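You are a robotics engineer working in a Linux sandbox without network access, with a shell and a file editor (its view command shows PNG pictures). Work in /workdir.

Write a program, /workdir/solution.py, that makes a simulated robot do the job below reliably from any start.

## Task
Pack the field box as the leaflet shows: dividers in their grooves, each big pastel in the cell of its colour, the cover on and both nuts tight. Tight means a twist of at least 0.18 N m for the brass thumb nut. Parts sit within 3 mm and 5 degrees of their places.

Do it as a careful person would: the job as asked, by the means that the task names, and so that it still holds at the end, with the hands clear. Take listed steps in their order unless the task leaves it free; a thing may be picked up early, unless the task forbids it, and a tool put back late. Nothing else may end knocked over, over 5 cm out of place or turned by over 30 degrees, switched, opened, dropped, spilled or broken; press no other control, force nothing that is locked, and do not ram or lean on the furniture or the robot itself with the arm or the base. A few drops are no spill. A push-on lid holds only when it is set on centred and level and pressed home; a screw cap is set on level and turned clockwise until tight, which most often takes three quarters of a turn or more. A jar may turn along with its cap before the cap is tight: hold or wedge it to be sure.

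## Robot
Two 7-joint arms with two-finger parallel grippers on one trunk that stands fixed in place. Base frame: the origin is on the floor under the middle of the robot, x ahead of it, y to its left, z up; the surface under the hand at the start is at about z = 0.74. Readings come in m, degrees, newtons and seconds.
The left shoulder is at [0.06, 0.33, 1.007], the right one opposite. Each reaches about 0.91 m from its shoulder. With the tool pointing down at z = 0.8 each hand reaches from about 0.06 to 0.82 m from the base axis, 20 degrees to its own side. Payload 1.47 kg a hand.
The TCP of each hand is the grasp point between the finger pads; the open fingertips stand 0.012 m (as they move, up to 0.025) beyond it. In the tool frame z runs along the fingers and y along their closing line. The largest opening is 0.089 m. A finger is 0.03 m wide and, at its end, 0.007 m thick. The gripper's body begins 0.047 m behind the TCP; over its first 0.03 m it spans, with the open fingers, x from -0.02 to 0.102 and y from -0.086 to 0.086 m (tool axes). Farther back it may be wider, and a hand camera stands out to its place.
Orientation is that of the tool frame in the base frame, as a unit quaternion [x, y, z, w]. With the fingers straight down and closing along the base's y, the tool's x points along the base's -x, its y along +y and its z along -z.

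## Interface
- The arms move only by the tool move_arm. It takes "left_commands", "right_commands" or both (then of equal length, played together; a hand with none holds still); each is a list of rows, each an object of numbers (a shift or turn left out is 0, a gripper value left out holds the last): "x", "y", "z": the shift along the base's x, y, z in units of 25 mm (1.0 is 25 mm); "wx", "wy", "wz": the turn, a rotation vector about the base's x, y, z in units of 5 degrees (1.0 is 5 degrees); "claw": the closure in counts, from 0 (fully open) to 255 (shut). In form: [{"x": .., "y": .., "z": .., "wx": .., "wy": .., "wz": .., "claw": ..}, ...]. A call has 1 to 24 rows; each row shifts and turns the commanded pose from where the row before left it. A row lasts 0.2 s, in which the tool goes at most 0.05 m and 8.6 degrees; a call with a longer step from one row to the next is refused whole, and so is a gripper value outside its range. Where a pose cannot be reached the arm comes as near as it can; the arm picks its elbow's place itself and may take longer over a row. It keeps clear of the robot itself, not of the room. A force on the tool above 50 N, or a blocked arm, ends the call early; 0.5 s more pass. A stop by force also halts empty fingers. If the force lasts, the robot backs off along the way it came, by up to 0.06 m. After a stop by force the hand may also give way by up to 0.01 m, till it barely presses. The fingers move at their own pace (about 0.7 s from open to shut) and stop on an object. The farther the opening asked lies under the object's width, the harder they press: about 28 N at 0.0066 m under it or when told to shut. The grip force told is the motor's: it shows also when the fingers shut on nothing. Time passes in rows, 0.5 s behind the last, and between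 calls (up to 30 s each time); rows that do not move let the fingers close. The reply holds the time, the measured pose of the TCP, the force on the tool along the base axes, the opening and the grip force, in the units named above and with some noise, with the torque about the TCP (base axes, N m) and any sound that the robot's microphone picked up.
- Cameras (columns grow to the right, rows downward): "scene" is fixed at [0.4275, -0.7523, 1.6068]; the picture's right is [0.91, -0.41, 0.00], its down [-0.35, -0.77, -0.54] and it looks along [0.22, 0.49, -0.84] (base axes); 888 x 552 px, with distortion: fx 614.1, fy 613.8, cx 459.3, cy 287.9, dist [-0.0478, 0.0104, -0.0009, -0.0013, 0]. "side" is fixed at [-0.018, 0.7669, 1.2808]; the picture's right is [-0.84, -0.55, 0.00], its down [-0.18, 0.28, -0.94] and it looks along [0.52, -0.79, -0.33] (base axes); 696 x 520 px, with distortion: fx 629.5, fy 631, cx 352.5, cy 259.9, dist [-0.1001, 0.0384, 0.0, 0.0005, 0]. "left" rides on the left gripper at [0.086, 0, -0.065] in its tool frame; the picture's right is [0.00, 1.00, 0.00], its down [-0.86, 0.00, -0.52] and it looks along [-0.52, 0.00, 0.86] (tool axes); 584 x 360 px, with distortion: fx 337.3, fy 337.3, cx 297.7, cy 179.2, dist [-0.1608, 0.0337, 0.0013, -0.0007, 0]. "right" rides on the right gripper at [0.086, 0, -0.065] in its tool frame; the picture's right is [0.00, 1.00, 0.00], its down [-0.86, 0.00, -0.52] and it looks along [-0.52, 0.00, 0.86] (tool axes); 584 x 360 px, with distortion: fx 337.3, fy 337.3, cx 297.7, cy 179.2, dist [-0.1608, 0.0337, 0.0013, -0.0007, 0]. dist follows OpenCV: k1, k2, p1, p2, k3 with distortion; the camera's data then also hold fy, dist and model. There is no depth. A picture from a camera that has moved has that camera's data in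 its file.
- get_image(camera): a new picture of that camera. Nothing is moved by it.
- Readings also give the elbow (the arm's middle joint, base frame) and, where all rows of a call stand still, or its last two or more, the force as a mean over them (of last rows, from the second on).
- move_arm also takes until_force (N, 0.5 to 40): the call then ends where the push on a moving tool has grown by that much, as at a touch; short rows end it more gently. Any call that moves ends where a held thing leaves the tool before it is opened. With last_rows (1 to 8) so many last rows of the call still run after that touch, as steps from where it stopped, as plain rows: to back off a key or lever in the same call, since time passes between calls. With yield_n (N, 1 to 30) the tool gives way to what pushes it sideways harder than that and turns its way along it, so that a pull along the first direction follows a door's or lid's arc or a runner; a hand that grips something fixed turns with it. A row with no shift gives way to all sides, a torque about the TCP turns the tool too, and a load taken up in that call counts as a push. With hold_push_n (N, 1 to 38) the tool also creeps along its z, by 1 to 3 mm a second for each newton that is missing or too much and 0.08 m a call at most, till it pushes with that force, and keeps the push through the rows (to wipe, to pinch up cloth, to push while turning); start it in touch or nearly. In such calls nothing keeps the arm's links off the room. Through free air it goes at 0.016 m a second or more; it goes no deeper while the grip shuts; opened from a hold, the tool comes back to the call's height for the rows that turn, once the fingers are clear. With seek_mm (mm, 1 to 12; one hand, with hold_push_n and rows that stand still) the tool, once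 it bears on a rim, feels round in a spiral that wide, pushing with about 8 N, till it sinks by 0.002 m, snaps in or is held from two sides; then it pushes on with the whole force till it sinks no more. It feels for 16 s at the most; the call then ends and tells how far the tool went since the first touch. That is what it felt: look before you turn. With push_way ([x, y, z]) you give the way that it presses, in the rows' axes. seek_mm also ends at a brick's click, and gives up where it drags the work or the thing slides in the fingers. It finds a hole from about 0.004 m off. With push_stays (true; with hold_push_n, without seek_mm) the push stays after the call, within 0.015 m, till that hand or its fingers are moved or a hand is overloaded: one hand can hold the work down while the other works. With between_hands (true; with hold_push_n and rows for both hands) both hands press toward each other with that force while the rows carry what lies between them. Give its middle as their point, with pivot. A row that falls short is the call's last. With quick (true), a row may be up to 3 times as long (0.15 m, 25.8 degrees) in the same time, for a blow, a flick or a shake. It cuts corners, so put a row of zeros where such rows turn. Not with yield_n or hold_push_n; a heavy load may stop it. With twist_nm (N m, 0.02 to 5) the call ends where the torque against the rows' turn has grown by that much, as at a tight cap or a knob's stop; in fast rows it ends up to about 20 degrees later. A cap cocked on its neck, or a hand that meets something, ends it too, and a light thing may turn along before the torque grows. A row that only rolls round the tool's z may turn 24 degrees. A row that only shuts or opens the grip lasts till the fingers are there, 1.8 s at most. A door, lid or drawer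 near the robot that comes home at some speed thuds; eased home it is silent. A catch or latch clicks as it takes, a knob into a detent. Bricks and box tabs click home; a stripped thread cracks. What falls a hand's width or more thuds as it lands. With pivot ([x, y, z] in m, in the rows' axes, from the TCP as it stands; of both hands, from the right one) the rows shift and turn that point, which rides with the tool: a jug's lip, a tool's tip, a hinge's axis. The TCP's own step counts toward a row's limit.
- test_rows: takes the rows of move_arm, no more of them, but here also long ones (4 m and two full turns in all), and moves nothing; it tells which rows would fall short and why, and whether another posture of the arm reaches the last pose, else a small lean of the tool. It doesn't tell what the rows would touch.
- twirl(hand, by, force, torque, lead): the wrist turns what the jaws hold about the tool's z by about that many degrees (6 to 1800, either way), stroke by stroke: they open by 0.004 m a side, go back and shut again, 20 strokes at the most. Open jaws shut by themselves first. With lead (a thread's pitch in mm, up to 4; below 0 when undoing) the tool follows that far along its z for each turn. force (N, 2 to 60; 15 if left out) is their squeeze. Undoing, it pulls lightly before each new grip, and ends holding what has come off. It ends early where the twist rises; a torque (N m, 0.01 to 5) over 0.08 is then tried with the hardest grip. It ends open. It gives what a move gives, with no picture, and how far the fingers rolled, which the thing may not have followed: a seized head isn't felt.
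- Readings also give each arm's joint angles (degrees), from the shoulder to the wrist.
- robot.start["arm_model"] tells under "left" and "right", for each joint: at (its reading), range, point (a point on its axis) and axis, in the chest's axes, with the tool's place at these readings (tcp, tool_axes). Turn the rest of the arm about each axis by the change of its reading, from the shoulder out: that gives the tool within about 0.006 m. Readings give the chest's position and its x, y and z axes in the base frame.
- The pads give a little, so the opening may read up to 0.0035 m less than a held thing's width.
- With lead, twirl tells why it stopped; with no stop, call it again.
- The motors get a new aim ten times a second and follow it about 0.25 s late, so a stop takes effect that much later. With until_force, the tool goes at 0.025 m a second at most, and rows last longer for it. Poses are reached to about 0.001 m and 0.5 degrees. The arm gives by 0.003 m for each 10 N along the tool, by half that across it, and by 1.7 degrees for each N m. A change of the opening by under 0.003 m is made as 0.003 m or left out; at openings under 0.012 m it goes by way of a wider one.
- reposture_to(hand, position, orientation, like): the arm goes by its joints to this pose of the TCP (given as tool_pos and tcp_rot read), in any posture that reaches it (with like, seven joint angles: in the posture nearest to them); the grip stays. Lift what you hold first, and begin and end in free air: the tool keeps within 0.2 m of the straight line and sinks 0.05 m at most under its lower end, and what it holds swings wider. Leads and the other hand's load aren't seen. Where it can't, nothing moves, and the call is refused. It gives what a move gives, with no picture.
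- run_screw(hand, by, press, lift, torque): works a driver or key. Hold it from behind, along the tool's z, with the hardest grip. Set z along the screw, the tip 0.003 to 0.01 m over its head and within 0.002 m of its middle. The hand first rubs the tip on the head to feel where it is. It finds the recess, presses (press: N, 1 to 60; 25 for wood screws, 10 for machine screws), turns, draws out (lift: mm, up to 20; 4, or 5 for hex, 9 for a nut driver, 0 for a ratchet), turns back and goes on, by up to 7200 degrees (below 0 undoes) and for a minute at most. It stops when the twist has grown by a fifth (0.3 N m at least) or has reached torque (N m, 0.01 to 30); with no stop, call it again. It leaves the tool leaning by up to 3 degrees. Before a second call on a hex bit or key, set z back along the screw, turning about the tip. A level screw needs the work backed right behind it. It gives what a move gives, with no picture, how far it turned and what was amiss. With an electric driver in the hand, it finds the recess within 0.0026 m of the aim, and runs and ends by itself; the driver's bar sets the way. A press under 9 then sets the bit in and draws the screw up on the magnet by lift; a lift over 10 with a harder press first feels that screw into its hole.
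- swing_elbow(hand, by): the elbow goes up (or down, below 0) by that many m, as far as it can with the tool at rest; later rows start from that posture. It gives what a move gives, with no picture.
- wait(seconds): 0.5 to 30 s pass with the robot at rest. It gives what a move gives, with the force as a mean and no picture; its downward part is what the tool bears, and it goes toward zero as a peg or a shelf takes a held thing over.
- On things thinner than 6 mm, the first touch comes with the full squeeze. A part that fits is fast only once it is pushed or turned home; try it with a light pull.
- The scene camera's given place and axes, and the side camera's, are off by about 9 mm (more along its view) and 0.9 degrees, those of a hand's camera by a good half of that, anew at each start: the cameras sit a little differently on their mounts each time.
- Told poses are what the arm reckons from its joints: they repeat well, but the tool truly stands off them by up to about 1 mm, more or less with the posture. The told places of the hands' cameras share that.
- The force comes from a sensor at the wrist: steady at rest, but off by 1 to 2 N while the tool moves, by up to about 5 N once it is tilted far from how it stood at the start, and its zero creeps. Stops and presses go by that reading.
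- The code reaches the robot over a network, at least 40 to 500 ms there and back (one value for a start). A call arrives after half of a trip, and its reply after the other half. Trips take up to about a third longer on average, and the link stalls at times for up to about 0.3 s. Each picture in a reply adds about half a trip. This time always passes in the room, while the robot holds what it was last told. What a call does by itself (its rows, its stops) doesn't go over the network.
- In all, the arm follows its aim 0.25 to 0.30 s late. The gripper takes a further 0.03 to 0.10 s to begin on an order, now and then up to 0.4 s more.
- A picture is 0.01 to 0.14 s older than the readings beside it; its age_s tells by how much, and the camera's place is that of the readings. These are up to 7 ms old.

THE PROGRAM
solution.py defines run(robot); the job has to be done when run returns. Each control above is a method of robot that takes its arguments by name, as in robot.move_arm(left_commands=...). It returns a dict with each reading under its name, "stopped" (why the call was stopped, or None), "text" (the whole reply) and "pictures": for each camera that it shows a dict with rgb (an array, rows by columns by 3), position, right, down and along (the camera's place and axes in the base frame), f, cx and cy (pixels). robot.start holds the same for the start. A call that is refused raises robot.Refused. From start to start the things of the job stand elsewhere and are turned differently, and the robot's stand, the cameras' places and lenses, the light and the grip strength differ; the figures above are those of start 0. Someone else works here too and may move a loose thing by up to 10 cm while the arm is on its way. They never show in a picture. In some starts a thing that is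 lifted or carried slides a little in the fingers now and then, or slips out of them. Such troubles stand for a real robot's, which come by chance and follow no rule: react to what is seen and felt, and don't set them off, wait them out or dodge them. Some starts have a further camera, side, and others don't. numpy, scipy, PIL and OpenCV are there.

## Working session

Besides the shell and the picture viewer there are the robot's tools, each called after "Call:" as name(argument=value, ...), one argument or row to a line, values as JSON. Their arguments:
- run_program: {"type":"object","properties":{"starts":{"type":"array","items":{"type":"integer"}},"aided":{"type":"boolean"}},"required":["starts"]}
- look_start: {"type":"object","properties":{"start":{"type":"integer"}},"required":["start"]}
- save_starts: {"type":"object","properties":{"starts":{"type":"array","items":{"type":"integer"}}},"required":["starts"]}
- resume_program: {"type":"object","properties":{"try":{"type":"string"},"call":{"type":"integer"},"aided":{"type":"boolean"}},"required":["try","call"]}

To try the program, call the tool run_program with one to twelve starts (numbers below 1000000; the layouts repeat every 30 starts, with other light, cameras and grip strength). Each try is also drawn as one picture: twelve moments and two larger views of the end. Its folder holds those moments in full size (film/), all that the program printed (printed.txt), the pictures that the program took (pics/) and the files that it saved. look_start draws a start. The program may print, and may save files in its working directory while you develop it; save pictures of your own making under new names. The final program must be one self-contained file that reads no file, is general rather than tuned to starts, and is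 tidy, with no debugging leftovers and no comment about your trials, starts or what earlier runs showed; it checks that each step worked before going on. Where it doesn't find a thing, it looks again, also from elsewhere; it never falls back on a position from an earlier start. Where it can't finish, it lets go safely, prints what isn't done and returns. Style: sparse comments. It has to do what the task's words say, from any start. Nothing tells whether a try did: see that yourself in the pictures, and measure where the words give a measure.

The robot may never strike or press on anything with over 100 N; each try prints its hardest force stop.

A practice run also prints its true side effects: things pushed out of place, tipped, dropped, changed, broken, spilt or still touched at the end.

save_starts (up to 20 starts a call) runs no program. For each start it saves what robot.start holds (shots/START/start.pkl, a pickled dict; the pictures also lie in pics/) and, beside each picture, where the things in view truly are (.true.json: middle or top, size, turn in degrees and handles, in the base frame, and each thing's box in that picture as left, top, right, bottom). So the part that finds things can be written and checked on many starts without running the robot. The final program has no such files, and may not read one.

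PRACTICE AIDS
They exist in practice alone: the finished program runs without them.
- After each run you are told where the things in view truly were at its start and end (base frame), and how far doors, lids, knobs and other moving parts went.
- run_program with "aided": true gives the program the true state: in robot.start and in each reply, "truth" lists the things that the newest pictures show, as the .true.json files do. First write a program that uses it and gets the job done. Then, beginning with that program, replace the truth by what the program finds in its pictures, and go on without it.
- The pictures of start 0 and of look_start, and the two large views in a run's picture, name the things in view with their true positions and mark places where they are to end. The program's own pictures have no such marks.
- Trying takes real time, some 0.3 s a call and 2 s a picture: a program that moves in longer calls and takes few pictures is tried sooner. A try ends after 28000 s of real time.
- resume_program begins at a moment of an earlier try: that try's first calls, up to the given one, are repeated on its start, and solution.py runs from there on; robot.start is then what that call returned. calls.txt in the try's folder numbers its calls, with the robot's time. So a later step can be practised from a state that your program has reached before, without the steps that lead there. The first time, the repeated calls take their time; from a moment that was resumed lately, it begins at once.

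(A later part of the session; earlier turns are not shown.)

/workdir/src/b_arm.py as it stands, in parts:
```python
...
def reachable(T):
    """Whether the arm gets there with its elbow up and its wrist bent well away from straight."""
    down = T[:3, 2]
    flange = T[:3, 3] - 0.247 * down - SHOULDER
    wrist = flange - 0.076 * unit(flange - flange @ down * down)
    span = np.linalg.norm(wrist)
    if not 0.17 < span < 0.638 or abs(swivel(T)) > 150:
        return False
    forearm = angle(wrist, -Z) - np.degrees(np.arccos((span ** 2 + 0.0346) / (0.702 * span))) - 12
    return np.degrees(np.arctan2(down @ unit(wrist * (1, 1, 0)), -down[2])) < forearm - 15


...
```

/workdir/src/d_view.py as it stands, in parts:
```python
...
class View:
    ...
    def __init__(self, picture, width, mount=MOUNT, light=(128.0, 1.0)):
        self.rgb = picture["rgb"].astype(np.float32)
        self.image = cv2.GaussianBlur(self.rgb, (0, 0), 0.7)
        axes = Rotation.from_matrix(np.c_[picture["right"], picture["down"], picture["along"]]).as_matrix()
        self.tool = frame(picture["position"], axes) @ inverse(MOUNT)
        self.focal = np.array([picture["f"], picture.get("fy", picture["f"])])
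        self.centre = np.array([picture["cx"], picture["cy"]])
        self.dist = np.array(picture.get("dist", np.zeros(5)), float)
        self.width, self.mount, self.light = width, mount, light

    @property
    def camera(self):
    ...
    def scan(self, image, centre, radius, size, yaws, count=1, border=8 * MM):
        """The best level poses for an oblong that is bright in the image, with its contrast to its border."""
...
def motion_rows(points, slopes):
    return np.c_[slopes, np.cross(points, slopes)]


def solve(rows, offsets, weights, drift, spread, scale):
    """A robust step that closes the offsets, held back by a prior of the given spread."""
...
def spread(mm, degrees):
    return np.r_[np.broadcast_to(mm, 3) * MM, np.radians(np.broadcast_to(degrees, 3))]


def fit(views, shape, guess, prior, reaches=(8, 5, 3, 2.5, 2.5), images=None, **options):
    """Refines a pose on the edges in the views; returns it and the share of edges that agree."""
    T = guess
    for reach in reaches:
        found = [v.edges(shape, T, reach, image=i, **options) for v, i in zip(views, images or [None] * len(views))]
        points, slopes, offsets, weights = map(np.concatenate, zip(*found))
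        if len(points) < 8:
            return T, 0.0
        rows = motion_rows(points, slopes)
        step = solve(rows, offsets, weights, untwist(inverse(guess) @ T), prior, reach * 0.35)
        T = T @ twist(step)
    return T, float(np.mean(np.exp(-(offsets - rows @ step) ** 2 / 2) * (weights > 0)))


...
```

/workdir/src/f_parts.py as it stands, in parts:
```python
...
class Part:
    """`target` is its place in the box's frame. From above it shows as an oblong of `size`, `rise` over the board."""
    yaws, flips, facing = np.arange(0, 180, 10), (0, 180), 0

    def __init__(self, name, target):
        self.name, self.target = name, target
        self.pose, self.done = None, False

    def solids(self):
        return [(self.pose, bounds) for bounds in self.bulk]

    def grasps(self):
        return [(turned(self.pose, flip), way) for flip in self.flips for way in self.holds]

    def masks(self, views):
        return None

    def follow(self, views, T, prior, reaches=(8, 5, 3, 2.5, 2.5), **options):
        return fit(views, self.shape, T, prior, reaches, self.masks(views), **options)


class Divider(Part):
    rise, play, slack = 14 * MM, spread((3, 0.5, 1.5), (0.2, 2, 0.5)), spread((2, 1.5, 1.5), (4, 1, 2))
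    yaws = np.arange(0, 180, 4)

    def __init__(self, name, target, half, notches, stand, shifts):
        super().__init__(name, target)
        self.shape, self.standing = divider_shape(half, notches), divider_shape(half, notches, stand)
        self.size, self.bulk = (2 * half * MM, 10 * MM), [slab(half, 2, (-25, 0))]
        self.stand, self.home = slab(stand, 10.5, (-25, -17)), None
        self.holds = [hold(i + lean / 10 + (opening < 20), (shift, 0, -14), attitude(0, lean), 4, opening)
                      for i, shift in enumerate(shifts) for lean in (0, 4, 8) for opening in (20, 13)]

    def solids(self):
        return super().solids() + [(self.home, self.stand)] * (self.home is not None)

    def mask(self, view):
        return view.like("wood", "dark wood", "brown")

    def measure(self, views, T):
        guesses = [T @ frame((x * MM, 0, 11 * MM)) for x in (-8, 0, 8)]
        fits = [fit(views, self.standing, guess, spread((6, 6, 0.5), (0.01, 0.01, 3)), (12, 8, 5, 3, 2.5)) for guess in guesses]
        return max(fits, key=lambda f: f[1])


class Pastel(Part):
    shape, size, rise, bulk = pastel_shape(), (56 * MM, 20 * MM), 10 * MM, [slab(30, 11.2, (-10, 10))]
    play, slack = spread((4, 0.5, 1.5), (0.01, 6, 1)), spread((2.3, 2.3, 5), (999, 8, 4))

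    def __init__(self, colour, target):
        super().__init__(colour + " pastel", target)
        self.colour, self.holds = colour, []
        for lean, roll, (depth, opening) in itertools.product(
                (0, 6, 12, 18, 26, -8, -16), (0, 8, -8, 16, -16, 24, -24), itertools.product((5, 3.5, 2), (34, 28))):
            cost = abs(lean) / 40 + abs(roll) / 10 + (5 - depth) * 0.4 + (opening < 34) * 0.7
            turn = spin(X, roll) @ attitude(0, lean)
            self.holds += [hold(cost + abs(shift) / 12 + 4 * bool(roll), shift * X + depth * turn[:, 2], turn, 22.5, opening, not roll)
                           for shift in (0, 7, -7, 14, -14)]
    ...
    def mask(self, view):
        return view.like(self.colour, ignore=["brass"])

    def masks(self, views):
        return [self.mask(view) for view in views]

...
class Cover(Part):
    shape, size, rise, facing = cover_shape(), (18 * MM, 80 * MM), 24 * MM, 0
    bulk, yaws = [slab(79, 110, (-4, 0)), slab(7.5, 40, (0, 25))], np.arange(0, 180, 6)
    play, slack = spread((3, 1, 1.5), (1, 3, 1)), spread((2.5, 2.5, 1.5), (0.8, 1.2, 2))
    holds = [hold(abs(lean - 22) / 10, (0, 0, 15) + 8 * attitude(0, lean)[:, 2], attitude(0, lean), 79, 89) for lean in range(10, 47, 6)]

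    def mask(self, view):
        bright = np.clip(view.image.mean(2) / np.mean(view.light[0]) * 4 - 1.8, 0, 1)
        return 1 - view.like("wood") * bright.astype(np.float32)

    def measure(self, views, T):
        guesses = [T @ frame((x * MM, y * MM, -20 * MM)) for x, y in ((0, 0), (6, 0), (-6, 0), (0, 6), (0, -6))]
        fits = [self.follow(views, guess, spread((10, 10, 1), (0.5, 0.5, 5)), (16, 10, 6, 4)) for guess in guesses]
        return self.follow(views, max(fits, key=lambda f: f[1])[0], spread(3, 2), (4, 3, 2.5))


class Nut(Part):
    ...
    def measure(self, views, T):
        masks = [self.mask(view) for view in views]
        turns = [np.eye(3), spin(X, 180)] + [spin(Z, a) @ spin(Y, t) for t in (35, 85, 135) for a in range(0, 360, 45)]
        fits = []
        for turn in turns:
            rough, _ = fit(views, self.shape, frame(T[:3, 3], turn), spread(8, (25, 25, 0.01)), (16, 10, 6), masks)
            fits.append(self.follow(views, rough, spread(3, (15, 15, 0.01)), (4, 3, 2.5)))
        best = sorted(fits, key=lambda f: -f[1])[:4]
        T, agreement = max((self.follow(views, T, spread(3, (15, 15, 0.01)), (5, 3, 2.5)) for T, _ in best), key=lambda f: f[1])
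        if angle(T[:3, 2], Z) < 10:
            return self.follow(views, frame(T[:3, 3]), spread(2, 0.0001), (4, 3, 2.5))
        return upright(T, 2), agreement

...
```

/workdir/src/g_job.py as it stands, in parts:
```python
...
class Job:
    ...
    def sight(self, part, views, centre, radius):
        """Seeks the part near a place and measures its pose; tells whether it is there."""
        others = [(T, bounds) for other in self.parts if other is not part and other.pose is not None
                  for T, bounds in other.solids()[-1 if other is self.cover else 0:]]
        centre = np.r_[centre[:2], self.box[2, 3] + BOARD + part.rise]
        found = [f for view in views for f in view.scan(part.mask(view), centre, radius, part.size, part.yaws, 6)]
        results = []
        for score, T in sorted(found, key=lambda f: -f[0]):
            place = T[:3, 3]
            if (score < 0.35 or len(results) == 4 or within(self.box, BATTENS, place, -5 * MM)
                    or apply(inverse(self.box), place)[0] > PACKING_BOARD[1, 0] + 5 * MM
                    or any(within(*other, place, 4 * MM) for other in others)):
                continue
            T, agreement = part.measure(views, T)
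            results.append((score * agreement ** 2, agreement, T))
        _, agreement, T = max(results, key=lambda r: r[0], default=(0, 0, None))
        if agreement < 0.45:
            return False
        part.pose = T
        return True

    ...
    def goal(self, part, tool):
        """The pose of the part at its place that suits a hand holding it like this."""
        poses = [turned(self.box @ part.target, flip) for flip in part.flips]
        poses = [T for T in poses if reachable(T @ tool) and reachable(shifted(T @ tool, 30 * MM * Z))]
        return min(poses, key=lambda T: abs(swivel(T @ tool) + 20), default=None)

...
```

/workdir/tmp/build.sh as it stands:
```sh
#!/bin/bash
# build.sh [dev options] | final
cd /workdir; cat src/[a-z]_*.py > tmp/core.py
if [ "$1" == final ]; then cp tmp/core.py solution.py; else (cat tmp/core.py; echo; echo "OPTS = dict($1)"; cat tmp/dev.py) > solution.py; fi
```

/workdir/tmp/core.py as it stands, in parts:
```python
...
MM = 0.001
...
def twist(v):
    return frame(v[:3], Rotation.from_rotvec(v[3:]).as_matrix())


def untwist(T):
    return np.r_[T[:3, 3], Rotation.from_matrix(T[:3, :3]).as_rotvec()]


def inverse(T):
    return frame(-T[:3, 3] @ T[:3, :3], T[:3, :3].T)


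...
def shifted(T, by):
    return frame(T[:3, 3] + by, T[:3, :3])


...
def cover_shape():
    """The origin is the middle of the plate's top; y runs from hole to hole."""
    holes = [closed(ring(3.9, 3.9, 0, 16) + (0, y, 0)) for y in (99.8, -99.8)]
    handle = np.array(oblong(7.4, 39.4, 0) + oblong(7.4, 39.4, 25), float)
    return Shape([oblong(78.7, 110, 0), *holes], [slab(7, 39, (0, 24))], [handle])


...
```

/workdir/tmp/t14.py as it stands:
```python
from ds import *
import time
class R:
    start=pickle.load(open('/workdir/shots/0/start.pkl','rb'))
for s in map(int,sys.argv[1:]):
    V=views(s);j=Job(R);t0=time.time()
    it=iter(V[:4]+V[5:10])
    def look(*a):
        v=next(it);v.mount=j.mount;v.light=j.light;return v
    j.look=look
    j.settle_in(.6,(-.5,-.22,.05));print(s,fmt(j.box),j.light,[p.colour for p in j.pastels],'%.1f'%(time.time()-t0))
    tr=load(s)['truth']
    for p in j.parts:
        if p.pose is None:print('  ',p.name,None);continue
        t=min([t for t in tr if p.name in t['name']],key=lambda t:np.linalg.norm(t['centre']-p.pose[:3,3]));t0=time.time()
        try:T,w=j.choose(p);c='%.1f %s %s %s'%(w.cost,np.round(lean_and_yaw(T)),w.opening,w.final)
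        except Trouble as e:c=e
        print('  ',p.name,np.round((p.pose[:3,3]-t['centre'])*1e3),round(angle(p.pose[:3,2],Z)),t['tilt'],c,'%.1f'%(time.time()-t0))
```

```bash
cd /workdir; python3 - <<'E'
def sub(f,a,b,n=1):
    s=open(f).read();assert a in s,(f,a);open(f,'w').write(s.replace(a,b))
sub('src/d_view.py','''        rows = motion_rows(points, slopes)
        step = solve(rows, offsets, weights, untwist(inverse(guess) @ T), prior, reach * 0.35)
        T = T @ twist(step)
''','''        rows = np.c_[motion_rows(points, slopes), np.full(len(points), bool(images))]
        step = solve(rows, offsets, weights, np.r_[untwist(inverse(guess) @ T), 0], np.r_[prior, 1], reach * 0.35)
        T = T @ twist(step[:6])
''')
sub('src/d_view.py','''    """Refines a pose on the edges in the views; returns it and the share of edges that agree."""''','''    """Refines a pose on the edges in the views; returns it and the share of edges that agree.

    With masks as images the outline may be wider or narrower all round.
    """''')
sub('src/d_view.py','''        self.width, self.mount, self.light = width, mount, light
''','''        self.width, self.mount, self.light = width, mount, light
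        self.masks = {}
''')
sub('src/b_arm.py','span < 0.638','span < 0.642')
f='src/f_parts.py'
sub(f,'''    def masks(self, views):
        return None

    def follow(self, views, T, prior, reaches=(8, 5, 3, 2.5, 2.5), **options):
        return fit(views, self.shape, T, prior, reaches, self.masks(views), **options)
''','''    def masks(self, views):
        for view in views:
            if self.name not in view.masks:
                view.masks[self.name] = self.mask(view)
        return [view.masks[self.name] for view in views]

    def follow(self, views, T, prior, reaches, **options):
        return fit(views, self.shape, T, prior, reaches, self.masks(views) if self.by_colour else None, **options)
''')
sub(f,'yaws, flips, facing = np.arange(0, 180, 10), (0, 180), 0','yaws, flips, by_colour = np.arange(0, 180, 10), (0, 180), False')
sub(f,'shape, size, rise, facing = cover_shape(), (18 * MM, 80 * MM), 24 * MM, 0','shape, size, rise = cover_shape(), (18 * MM, 80 * MM), 24 * MM')
sub(f,'''    def masks(self, views):
        return [self.mask(view) for view in views]

''','')
sub(f,'''    play, slack = spread((4, 0.5, 1.5), (0.01, 6, 1)), spread((2.3, 2.3, 5), (999, 8, 4))
''','''    play, slack = spread((4, 0.5, 1.5), (0.01, 6, 1)), spread((2.3, 2.3, 5), (999, 8, 4))
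    by_colour = True
''')
sub(f,'masks = [self.mask(view) for view in views]','masks = self.masks(views)')
sub(f,'rise, play, slack = 14 * MM','rise, play, slack = 10 * MM')
sub(f,'(2 * half * MM, 10 * MM)','((half + stand) * MM, 20 * MM)')
sub(f,'''(x * MM, 0, 11 * MM)) for x in (-8, 0, 8)]''','''(x * MM, 0, 15 * MM)) for x in (-16, -8, 0, 8, 16)]''')
f='src/g_job.py'
sub(f,'''found = [f for view in views for f in view.scan(part.mask(view), centre, radius, part.size, part.yaws, 6)]''','''found = [f for view, mask in zip(views, part.masks(views)) for f in view.scan(mask, centre, radius, part.size, part.yaws, 8)]''')
sub(f,'''            if (score < 0.35 or len(results) == 4 or within''','''            if (score < least or len(results) == 4 or within''')
sub(f,'''        results = []
''','''        results, least = [], 0.35
''')
sub(f,'''            results.append((score * agreement ** 2, agreement, T))
''','''            results.append((score * agreement ** 2, agreement, T))
            least = max(least, 0.8 * score * agreement)
''')
sub(f,'reachable(shifted(T @ tool, 30 * MM * Z))','reachable(shifted(T @ tool, 25 * MM * Z))')
E
bash tmp/build.sh no_nuts=1; cd tmp; python3 t14.py 2 17 23 25 | cut -c1-110
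```

```text
2 [730.05 -199.50 783.39 | -0.00 0.01 -0.02] (array([127.905975, 130.73222 , 133.385   ], dtype=float32), np.f
   cover [ -1.   0. -13.] 1 0 0.0 [ -1. -22.   0.  -0.] 0.089 True 0.0
   green pastel [-2.  0. -2.] 21 19 0.4 [ -2.  -5.   0. -18.] 0.034 False 0.1
   teal pastel [ 0.  1. -2.] 1 0 1.2 [ 0.  1.  0. -0.] 0.034 True 0.1
   blue pastel [-0.  1. -3.] 25 24 0.0 [ 25.  -3.   0. -97.] 0.034 True 0.1
   purple pastel [ 1.  1. -2.] 0 0 0.6 [-0.  0.  0.  0.] 0.034 True 0.1
   yellow pastel [-1.  1. -2.] 1 0 0.0 [ 0. -0.  0. 18.] 0.034 True 0.1
   orange pastel [-0.  2. -2.] 4 8 10.3 [ -9.  -9.   0. -27.] 0.07200000000000001 False 0.5
   red pastel [ 1.  1. -2.] 1 0 0.0 [  0.   1.   0. -12.] 0.034 True 0.1
   brown pastel [ 4.  1. -6.] 3 0 the fingers have no room round it 0.8
   long divider [-1.  0. 12.] 0 0 0.0 [ 0.  0.  0. 90.] 0.02 True 0.0
   short divider [-1.  1. 12.] 0 0 0.0 [  0.   0.   0. -90.] 0.02 True 0.0
   short divider [-1.  0. 12.] 0 0 0.0 [ 0. -0.  0. 90.] 0.02 True 0.0
   short divider [-1. 15. 12.] 0 0 0.0 [ 0.  0.  0. 90.] 0.02 True 0.0
   nut [-1.  1. -1.] 23 23 5.2 [-2. 19.  0.  6.] 0.031 False 0.2
   nut [-1.  0. -0.] 0 0 0.0 [-0.  0.  0. 15.] 0.038 True 0.0
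17 [680.93 -301.12 783.85 | 0.00 -0.00 -0.07] (array([112.74684, 116.60768, 114.7323 ], dtype=float32), np.flo
   cover [  1.  -1. -11.] 0 0 0.0 [ -0. -22.   0.  -0.] 0.089 True 0.0
   green pastel [-0. -3. -2.] 10 0 1.3 [  4.   1.   0. -77.] 0.034 True 0.1
   teal pastel [ 1. -1. -2.] 1 9 1.4 [ 1. -5.  0. 14.] 0.034 True 0.1
   blue pastel [-0. -1.  2.] 12 0 0.3 [-0. -0.  0. -3.] 0.034 True 0.1
   purple pastel [-1. -1. -2.] 0 0 0.0 [ 0.  0.  0. -9.] 0.034 True 0.1
   yellow pastel None
   orange pastel [-1. -2. -2.] 6 0 0.0 [   5.   -3.    0. -116.] 0.034 True 0.1
   red pastel [-1. -1. -1.] 8 29 0.7 [  2.  -0.   0. -95.] 0.034 True 0.1
   brown pastel [-0. -2. -3.] 5 0 0.7 [  5.   1.   0. -83.] 0.028 True 0.1
   long divider [ 0. -1. 12.] 0 0 0.0 [-0.  0.  0. 90.] 0.02 True 0.0
   short divider [-1. -1. 13.] 0 0 0.0 [ -0.   0.   0. -90.] 0.02 True 0.0
   short divider [ 1. -1. 13.] 0 0 0.0 [ 0.  0.  0. 90.] 0.02 True 0.0
   short divider [ 1. -1. 13.] 0 0 0.0 [ 0. -0.  0. 90.] 0.02 True 0.0
   nut [-3. -4. -4.] 21 0 1.9 [ 0. -0.  0. 44.] 0.038 False 0.3
   nut [-0. -1. -0.] 0 0 0.0 [  0.   0.   0. -15.] 0.038 True 0.0
23 [681.61 -251.15 783.48 | -0.00 -0.00 -0.12] (array([156.43124, 151.1802 , 151.28806], dtype=float32), np.fl
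   cover [  1.  -1. -11.] 0 0 0.0 [  4. -21.   0.  11.] 0.089 True 0.0
   green pastel [-0. -1. -1.] 4 0 0.0 [ 3. -2.  0. 50.] 0.034 True 0.1
   teal pastel [ 1. -2. -2.] 1 0 0.6 [ 0.  1.  0. -0.] 0.034 True 0.1
   blue pastel [ 1. -2. -4.] 1 0 1.2 [ -0.  -1.   0. -14.] 0.034 True 0.1
   purple pastel [ 0. -2. -2.] 5 0 0.8 [  -1.    0.    0. -104.] 0.034 True 0.1
   yellow pastel [-0. -2. -7.] 16 0 1.5 [  4.   0.   0. -89.] 0.034 True 0.1
   orange pastel [-2.  2.  9.] 17 175 0.7 [ -2.  -9.   0. -14.] 0.034 False 0.1
   red pastel [ 1. -1. -2.] 1 0 0.0 [-1.  1.  0. 33.] 0.034 True 0.1
   brown pastel [-0. -1. -2.] 5 9 2.4 [   4.   -2.    0. -111.] 0.034 True 0.2
   long divider [ 1. -1. 12.] 0 0 0.0 [-0.  0.  0. 90.] 0.02 True 0.0
   short divider [ 0. -1. 12.] 0 0 0.0 [-0. -0.  0. 90.] 0.02 True 0.0
   short divider [ 1. -0. 12.] 0 0 0.0 [-0.  0.  0. 90.] 0.02 True 0.0
   short divider [ 1. -1. 12.] 0 0 0.0 [-0. -0.  0. 90.] 0.02 True 0.0
   nut [-3. -4. -4.] 23 0 1.9 [-1.  1.  0. 43.] 0.038 False 0.3
   nut [ 1. -1. -1.] 0 0 0.0 [-0.  0.  0. 15.] 0.038 True 0.0
25 [680.83 -250.54 783.36 | -0.01 -0.00 0.00] (array([116.23521, 114.33333, 121.47919], dtype=float32), np.flo
   cover [ -0.   1. -10.] 0 0 0.0 [ -0. -22.   0.   0.] 0.089 True 0.0
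   green pastel [-13.  15.   3.] 4 25 0.0 [ 0. -4.  0.  0.] 0.034 True 0.1
   teal pastel [ 2. -0. -7.] 0 0 the fingers have no room round it 2.1
   blue pastel [ 2. -3. -6.] 11 0 the fingers have no room round it 0.5
   purple pastel [ 1. -1. -4.] 1 0 2.4 [ 0.  1.  0. -0.] 0.034 True 0.2
   yellow pastel [-2.  0.  6.] 5 3 0.7 [-0. -1.  0. -2.] 0.034 True 0.1
   orange pastel [-0.  0. -2.] 18 31 1.0 [ 2. -2.  0. 44.] 0.034 True 0.1
   red pastel [ 1.  0. -2.] 10 0 0.0 [ 9. -4.  0. 68.] 0.034 True 0.1
   brown pastel [ 5. -0. -7.] 2 0 the fingers have no room round it 1.2
   long divider [ 0.  1. 12.] 0 0 0.0 [ 0.  0.  0. 90.] 0.02 True 0.0
   short divider [ 0. 12. 12.] 0 0 0.0 [-0. -0.  0. 90.] 0.02 True 0.0
   short divider [ 1. -0. 12.] 0 0 0.0 [ -0.  -0.   0. -91.] 0.02 True 0.0
   short divider [ 2. -0. 12.] 0 0 0.0 [ 0. -0.  0. 88.] 0.02 True 0.0
   nut [-4. -1. -4.] 22 0 1.9 [-0.  1.  0. 20.] 0.038 False 0.1
   nut [-0.  0. -2.] 0 0 0.0 [0. 0. 0. 0.] 0.038 True 0.0
```

Call:
run_program(
  starts=[0,1,5,10,19,23],
  aided=true,
)

```text
start 0: the program ran to its end; ended at 1089 s after 565 calls; force stops 0; side effects: none; picture: runs/011_start0/film.png
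truly, at the start (base frame, m): long divider middle [0.598, -0.2, 0.763], turned -90.0 degrees; short divider middle [0.613, 0.06, 0.763], turned -90.0 degrees; short divider middle [0.555, 0.06, 0.763], turned -90.0 degrees; short divider middle [0.568, -0.46, 0.763], turned -90.0 degrees; big yellow pastel middle [0.668, -0.484, 0.761], turned 0.0 degrees; big orange pastel middle [0.768, -0.541, 0.761], turned 0.0 degrees; big red pastel middle [0.632, -0.366, 0.762], turned -69.0 degrees; big brown pastel middle [0.768, -0.427, 0.761], turned 0.0 degrees; big green pastel middle [0.609, -0.594, 0.757], turned -69.0 degrees; big teal pastel middle [0.768, -0.37, 0.761], turned 0.0 degrees; big blue pastel middle [0.768, -0.484, 0.761], turned 0.0 degrees; big purple pastel middle [0.668, -0.427, 0.761], turned 0.0 degrees; field box cover middle [0.741, 0.055, 0.767], turned -90.0 degrees; brass thumb nut middle [0.475, -0.263, 0.747], turned 106.0 degrees; brass thumb nut middle [0.482, -0.373, 0.747], turned -57.0 degrees; packing board middle [0.673, -0.2, 0.749], turned -90.0 degrees
truly, at the end (base frame, m): long divider middle [0.642, -0.191, 0.779], turned 70.0 degrees; short divider middle [0.613, 0.05, 0.764], turned -90.0 degrees; short divider middle [0.555, 0.06, 0.763], turned -90.0 degrees; short divider middle [0.568, -0.462, 0.763], turned -90.0 degrees; big yellow pastel middle [0.668, -0.484, 0.761], turned 0.0 degrees; big orange pastel middle [0.768, -0.541, 0.761], turned 0.0 degrees; big red pastel middle [0.632, -0.366, 0.761], turned -71.0 degrees; big brown pastel middle [0.768, -0.427, 0.761], turned 0.0 degrees; big green pastel middle [0.609, -0.596, 0.757], turned -68.0 degrees; big teal pastel middle [0.768, -0.37, 0.761], turned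 0.0 degrees; big blue pastel middle [0.768, -0.484, 0.761], turned 0.0 degrees; big purple pastel middle [0.668, -0.427, 0.761], turned 0.0 degrees; field box cover middle [0.741, 0.055, 0.767], turned -90.0 degrees; brass thumb nut middle [0.475, -0.263, 0.747], turned 106.0 degrees; brass thumb nut middle [0.482, -0.373, 0.747], turned -57.0 degrees; field box leaflet middle [0.952, -0.375, 0.873], turned -90.0 degrees
long divider: it does not go in
short divider: it does not go in
short divider: it does not go in
short divider: it does not go in
short divider: it does not go in
short divider: the box is not where it was
short divider: the box is not where it was
short divider: it left the fingers
short divider: the box is not where it was
short divider: the box is not where it was
short divider: the box is not where it was
short divider: the box is not where it was
short divider: it is not in sight
Not done: ['cover', 'green pastel', 'teal pastel', 'blue pastel', 'purple pastel', 'yellow pastel', 'orange pastel', 'red pastel', 'brown pastel', 'short divider', 'short divider', 'short divider', 'nut', 'nut']

start 1: the program ran to its end; ended at 465 s after 277 calls; force stops 0; side effects: none; picture: runs/011_start1/film.png
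truly, at the start (base frame, m): long divider middle [0.598, -0.2, 0.763], turned -90.0 degrees; short divider middle [0.613, 0.06, 0.763], turned -90.0 degrees; short divider middle [0.555, 0.06, 0.763], turned -90.0 degrees; short divider middle [0.568, -0.46, 0.763], turned -90.0 degrees; big yellow pastel middle [0.519, -0.53, 0.761], turned -41.0 degrees; big orange pastel middle [0.768, -0.541, 0.761], turned 0.0 degrees; big red pastel middle [0.668, -0.37, 0.761], turned 0.0 degrees; big brown pastel middle [0.768, -0.427, 0.761], turned 0.0 degrees; big green pastel middle [0.524, -0.412, 0.761], turned 75.0 degrees; big teal pastel middle [0.768, -0.37, 0.761], turned 0.0 degrees; big blue pastel middle [0.768, -0.484, 0.761], turned 0.0 degrees; big purple pastel middle [0.626, -0.432, 0.761], turned 69.0 degrees; field box cover middle [0.741, 0.055, 0.767], turned -90.0 degrees; brass thumb nut middle [0.482, -0.227, 0.747], turned 104.0 degrees; brass thumb nut middle [0.498, -0.055, 0.747], turned 49.0 degrees
truly, at the end (base frame, m): long divider middle [0.598, -0.214, 0.763], turned -90.0 degrees; short divider middle [0.613, 0.06, 0.763], turned -90.0 degrees; short divider middle [0.555, 0.06, 0.763], turned -90.0 degrees; short divider middle [0.568, -0.46, 0.763], turned -90.0 degrees; big yellow pastel middle [0.519, -0.53, 0.761], turned -41.0 degrees; big orange pastel middle [0.768, -0.541, 0.761], turned 0.0 degrees; big red pastel middle [0.668, -0.37, 0.761], turned 0.0 degrees; big brown pastel middle [0.768, -0.427, 0.761], turned 0.0 degrees; big green pastel middle [0.524, -0.412, 0.761], turned 75.0 degrees; big teal pastel middle [0.768, -0.37, 0.761], turned 0.0 degrees; big blue pastel middle [0.768, -0.484, 0.761], turned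 0.0 degrees; big purple pastel middle [0.626, -0.432, 0.761], turned 69.0 degrees; field box cover middle [0.741, 0.055, 0.767], turned -90.0 degrees; brass thumb nut middle [0.482, -0.227, 0.747], turned 104.0 degrees; brass thumb nut middle [0.498, -0.055, 0.747], turned 49.0 degrees; packing board middle [0.673, -0.2, 0.749], turned -90.0 degrees
long divider: it does not go in
long divider: it does not go in
long divider: it does not go in
long divider: it does not go in
Not done: ['cover', 'green pastel', 'teal pastel', 'blue pastel', 'purple pastel', 'yellow pastel', 'orange pastel', 'red pastel', 'brown pastel', 'long divider', 'short divider', 'short divider', 'short divider', 'nut', 'nut']

start 5: the program ran to its end; ended at 500 s after 277 calls; force stops 0; side effects: none; picture: runs/011_start5/film.png
truly, at the start (base frame, m): long divider middle [0.598, -0.2, 0.763], turned -90.0 degrees; short divider middle [0.613, 0.06, 0.763], turned -90.0 degrees; short divider middle [0.555, 0.06, 0.763], turned -90.0 degrees; short divider middle [0.568, -0.46, 0.763], turned -90.0 degrees; big yellow pastel middle [0.668, -0.484, 0.761], turned 0.0 degrees; big orange pastel middle [0.729, -0.549, 0.761], turned 84.0 degrees; big red pastel middle [0.668, -0.37, 0.761], turned 0.0 degrees; big brown pastel middle [0.768, -0.427, 0.761], turned 0.0 degrees; big green pastel middle [0.506, -0.422, 0.759], turned -176.0 degrees; big teal pastel middle [0.603, -0.325, 0.761], turned -169.0 degrees; big blue pastel middle [0.768, -0.484, 0.761], turned 0.0 degrees; big purple pastel middle [0.668, -0.427, 0.761], turned 0.0 degrees; field box cover middle [0.741, 0.055, 0.767], turned -90.0 degrees; brass thumb nut middle [0.515, -0.021,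 0.758], turned -76.0 degrees; brass thumb nut middle [0.517, -0.327, 0.758], turned -5.0 degrees; packing board middle [0.673, -0.2, 0.749], turned -90.0 degrees
truly, at the end (base frame, m): long divider middle [0.598, -0.209, 0.763], turned -90.0 degrees; short divider middle [0.613, 0.06, 0.763], turned -90.0 degrees; short divider middle [0.555, 0.06, 0.763], turned -90.0 degrees; short divider middle [0.568, -0.46, 0.763], turned -90.0 degrees; big yellow pastel middle [0.668, -0.484, 0.761], turned 0.0 degrees; big orange pastel middle [0.729, -0.549, 0.761], turned 84.0 degrees; big red pastel middle [0.668, -0.37, 0.761], turned 0.0 degrees; big brown pastel middle [0.768, -0.427, 0.761], turned 0.0 degrees; big green pastel middle [0.505, -0.422, 0.759], turned -176.0 degrees; big teal pastel middle [0.603, -0.325, 0.761], turned -169.0 degrees; big blue pastel middle [0.768, -0.484, 0.761], turned 0.0 degrees; big purple pastel middle [0.668, -0.427, 0.761], turned 0.0 degrees; field box cover middle [0.741, 0.055, 0.767], turned -90.0 degrees; brass thumb nut middle [0.515, -0.021, 0.758], turned -76.0 degrees; brass thumb nut middle [0.517, -0.327, 0.758], turned -5.0 degrees; packing board middle [0.673, -0.2, 0.749], turned -90.0 degrees
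long divider: it does not go in
long divider: it does not go in
long divider: it does not go in
long divider: it does not go in
Not done: ['cover', 'green pastel', 'teal pastel', 'blue pastel', 'purple pastel', 'yellow pastel', 'orange pastel', 'red pastel', 'brown pastel', 'long divider', 'short divider', 'short divider', 'short divider', 'nut', 'nut']

start 10: the program ran to its end; ended at 487 s after 240 calls; force stops 0; side effects: none; picture: runs/011_start10/film.png
truly, at the start (base frame, m): long divider middle [0.548, -0.25, 0.763], turned -90.0 degrees; short divider middle [0.563, 0.01, 0.763], turned -90.0 degrees; short divider middle [0.505, 0.01, 0.763], turned -90.0 degrees; short divider middle [0.518, -0.51, 0.763], turned -90.0 degrees; big yellow pastel middle [0.554, -0.627, 0.761], turned 28.0 degrees; big orange pastel middle [0.728, -0.643, 0.757], turned 129.0 degrees; big red pastel middle [0.618, -0.42, 0.761], turned 0.0 degrees; big brown pastel middle [0.718, -0.477, 0.761], turned 0.0 degrees; big green pastel middle [0.648, -0.62, 0.761], turned 94.0 degrees; big teal pastel middle [0.718, -0.42, 0.761], turned 0.0 degrees; big blue pastel middle [0.718, -0.534, 0.761], turned 0.0 degrees; big purple pastel middle [0.618, -0.477, 0.761], turned 0.0 degrees; field box cover middle [0.691, 0.005, 0.767], turned -90.0 degrees; brass thumb nut middle [0.469, -0.077, 0.758], turned 82.0 degrees; brass thumb nut middle [0.495, -0.373, 0.758], turned 75.0 degrees; packing board middle [0.623, -0.25, 0.749], turned -90.0 degrees
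truly, at the end (base frame, m): long divider middle [0.613, -0.262, 0.787], turned 178.0 degrees; short divider middle [0.563, 0.01, 0.763], turned -90.0 degrees; short divider middle [0.505, 0.01, 0.763], turned -90.0 degrees; short divider middle [0.518, -0.514, 0.763], turned -90.0 degrees; big yellow pastel middle [0.554, -0.627, 0.761], turned 28.0 degrees; big orange pastel middle [0.728, -0.643, 0.757], turned 130.0 degrees; big red pastel middle [0.618, -0.42, 0.761], turned 0.0 degrees; big brown pastel middle [0.718, -0.477, 0.761], turned 0.0 degrees; big green pastel middle [0.649, -0.62, 0.761], turned 93.0 degrees; big teal pastel middle [0.718, -0.42, 0.761], turned 0.0 degrees; big blue pastel middle [0.718, -0.534, 0.761], turned 0.0 degrees; big purple pastel middle [0.618, -0.477, 0.761], turned 0.0 degrees; field box cover middle [0.691, 0.005, 0.767], turned -90.0 degrees; brass thumb nut middle [0.469, -0.077, 0.758], turned 82.0 degrees; brass thumb nut middle [0.495, -0.373, 0.758], turned 75.0 degrees; packing board middle [0.623, -0.25, 0.749], turned -90.0 degrees
long divider: it left the fingers
long divider: it does not go in
long divider: it does not go in
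long divider: it is not in sight
Not done: ['cover', 'green pastel', 'teal pastel', 'blue pastel', 'purple pastel', 'yellow pastel', 'orange pastel', 'red pastel', 'brown pastel', 'long divider', 'short divider', 'short divider', 'short divider', 'nut', 'nut']

start 19: the program ran to its end; ended at 1531 s after 648 calls; force stops 0; side effects: none; picture: runs/011_start19/film.png
truly, at the start (base frame, m): long divider middle [0.598, -0.2, 0.763], turned -90.0 degrees; short divider middle [0.613, 0.06, 0.763], turned -90.0 degrees; short divider middle [0.555, 0.06, 0.763], turned -90.0 degrees; short divider middle [0.568, -0.46, 0.763], turned -90.0 degrees; big yellow pastel middle [0.668, -0.484, 0.761], turned 0.0 degrees; big orange pastel middle [0.609, -0.548, 0.761], turned 82.0 degrees; big red pastel middle [0.668, -0.37, 0.761], turned 0.0 degrees; big brown pastel middle [0.768, -0.427, 0.761], turned 0.0 degrees; big green pastel middle [0.692, -0.619, 0.75], turned -150.0 degrees; big teal pastel middle [0.768, -0.37, 0.761], turned 0.0 degrees; big blue pastel middle [0.734, -0.539, 0.761], turned -79.0 degrees; big purple pastel middle [0.668, -0.427, 0.761], turned 0.0 degrees; field box cover middle [0.741, 0.055, 0.767], turned -90.0 degrees; brass thumb nut middle [0.46, -0.116, 0.747], turned 159.0 degrees; brass thumb nut middle [0.451, -0.192, 0.747], turned 90.0 degrees; packing board middle [0.673, -0.2, 0.749], turned -90.0 degrees
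truly, at the end (base frame, m): long divider middle [0.73, -0.199, 0.771], turned 90.0 degrees; short divider middle [0.73, -0.155, 0.771], turned 180.0 degrees; short divider middle [0.73, -0.199, 0.771], turned 180.0 degrees; short divider middle [0.73, -0.243, 0.772], turned 0.0 degrees; big yellow pastel middle [0.696, -0.13, 0.769], turned -1.0 degrees; big orange pastel middle [0.694, -0.177, 0.769], turned -177.0 degrees; big red pastel middle [0.696, -0.216, 0.769], turned 0.0 degrees; big brown pastel middle [0.696, -0.264, 0.769], turned -1.0 degrees; big green pastel middle [0.765, -0.132, 0.769], turned -179.0 degrees; big teal pastel middle [0.765, -0.17, 0.77], turned 2.0 degrees; big blue pastel middle [0.769, -0.222, 0.769], turned -5.0 degrees; big purple pastel middle [0.768, -0.265, 0.769], turned -2.0 degrees; field box cover middle [0.741, 0.055, 0.767], turned -90.0 degrees; brass thumb nut middle [0.46, -0.116, 0.747], turned 159.0 degrees; brass thumb nut middle [0.451, -0.192, 0.747], turned 90.0 degrees; walnut field box middle [0.731, -0.199, 0.777], turned -90.0 degrees
brown pastel: the fingers have no room round it
green pastel: it is not in sight
teal pastel: it is not in sight
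blue pastel: it is not in sight
yellow pastel: it is not in sight
red pastel: it is not in sight
brown pastel: the fingers have no room round it
green pastel: it is not in sight
teal pastel: it is not in sight
blue pastel: it is not in sight
yellow pastel: it is not in sight
red pastel: it is not in sight
green pastel: it is not in sight
teal pastel: it is not in sight
blue pastel: it is not in sight
yellow pastel: it is not in sight
red pastel: it is not in sight
Not done: ['cover', 'green pastel', 'teal pastel', 'blue pastel', 'yellow pastel', 'red pastel', 'nut', 'nut']

start 23: the program ran to its end; ended at 753 s after 324 calls; force stops 0; side effects: none; picture: runs/011_start23/film.png
truly, at the start (base frame, m): long divider middle [0.548, -0.25, 0.763], turned -90.0 degrees; short divider middle [0.563, 0.01, 0.763], turned -90.0 degrees; short divider middle [0.505, 0.01, 0.763], turned -90.0 degrees; short divider middle [0.518, -0.51, 0.763], turned -90.0 degrees; big yellow pastel middle [0.557, -0.541, 0.761], turned 92.0 degrees; big orange pastel middle [0.715, -0.669, 0.75], turned 173.0 degrees; big red pastel middle [0.567, -0.426, 0.761], turned 33.0 degrees; big brown pastel middle [0.754, -0.479, 0.762], turned 67.0 degrees; big green pastel middle [0.471, -0.54, 0.761], turned 50.0 degrees; big teal pastel middle [0.718, -0.42, 0.761], turned 0.0 degrees; big blue pastel middle [0.691, -0.559, 0.761], turned -14.0 degrees; big purple pastel middle [0.65, -0.435, 0.761], turned 75.0 degrees; field box cover middle [0.68, 0.011, 0.767], turned 102.0 degrees; brass thumb nut middle [0.501, -0.333, 0.758], turned -1.0 degrees; brass thumb nut middle [0.49, -0.192, 0.758], turned 180.0 degrees
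truly, at the end (base frame, m): long divider middle [0.68, -0.249, 0.771], turned 90.0 degrees; short divider middle [0.68, -0.249, 0.771], turned 180.0 degrees; short divider middle [0.612, -0.132, 0.784], turned -112.0 degrees; short divider middle [0.68, -0.205, 0.771], turned -180.0 degrees; big yellow pastel middle [0.557, -0.541, 0.761], turned 92.0 degrees; big orange pastel middle [0.715, -0.669, 0.75], turned 173.0 degrees; big red pastel middle [0.567, -0.426, 0.761], turned 33.0 degrees; big brown pastel middle [0.754, -0.479, 0.762], turned 68.0 degrees; big green pastel middle [0.471, -0.54, 0.761], turned 50.0 degrees; big teal pastel middle [0.718, -0.42, 0.761], turned 0.0 degrees; big blue pastel middle [0.691, -0.559, 0.761], turned -14.0 degrees; big purple pastel middle [0.65, -0.435, 0.761], turned 75.0 degrees; field box cover middle [0.68, 0.011, 0.767], turned 101.0 degrees; brass thumb nut middle [0.501, -0.333, 0.758], turned -1.0 degrees; brass thumb nut middle [0.49, -0.192, 0.758], turned 179.0 degrees; packing board middle [0.623, -0.25, 0.749], turned -90.0 degrees
long divider: it does not go in
short divider: it does not go in
short divider: it has moved
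short divider: it left the fingers
short divider: it is not in sight
short divider: it is not in sight
Not done: ['cover', 'green pastel', 'teal pastel', 'blue pastel', 'purple pastel', 'yellow pastel', 'orange pastel', 'red pastel', 'brown pastel', 'short divider', 'nut', 'nut']
```

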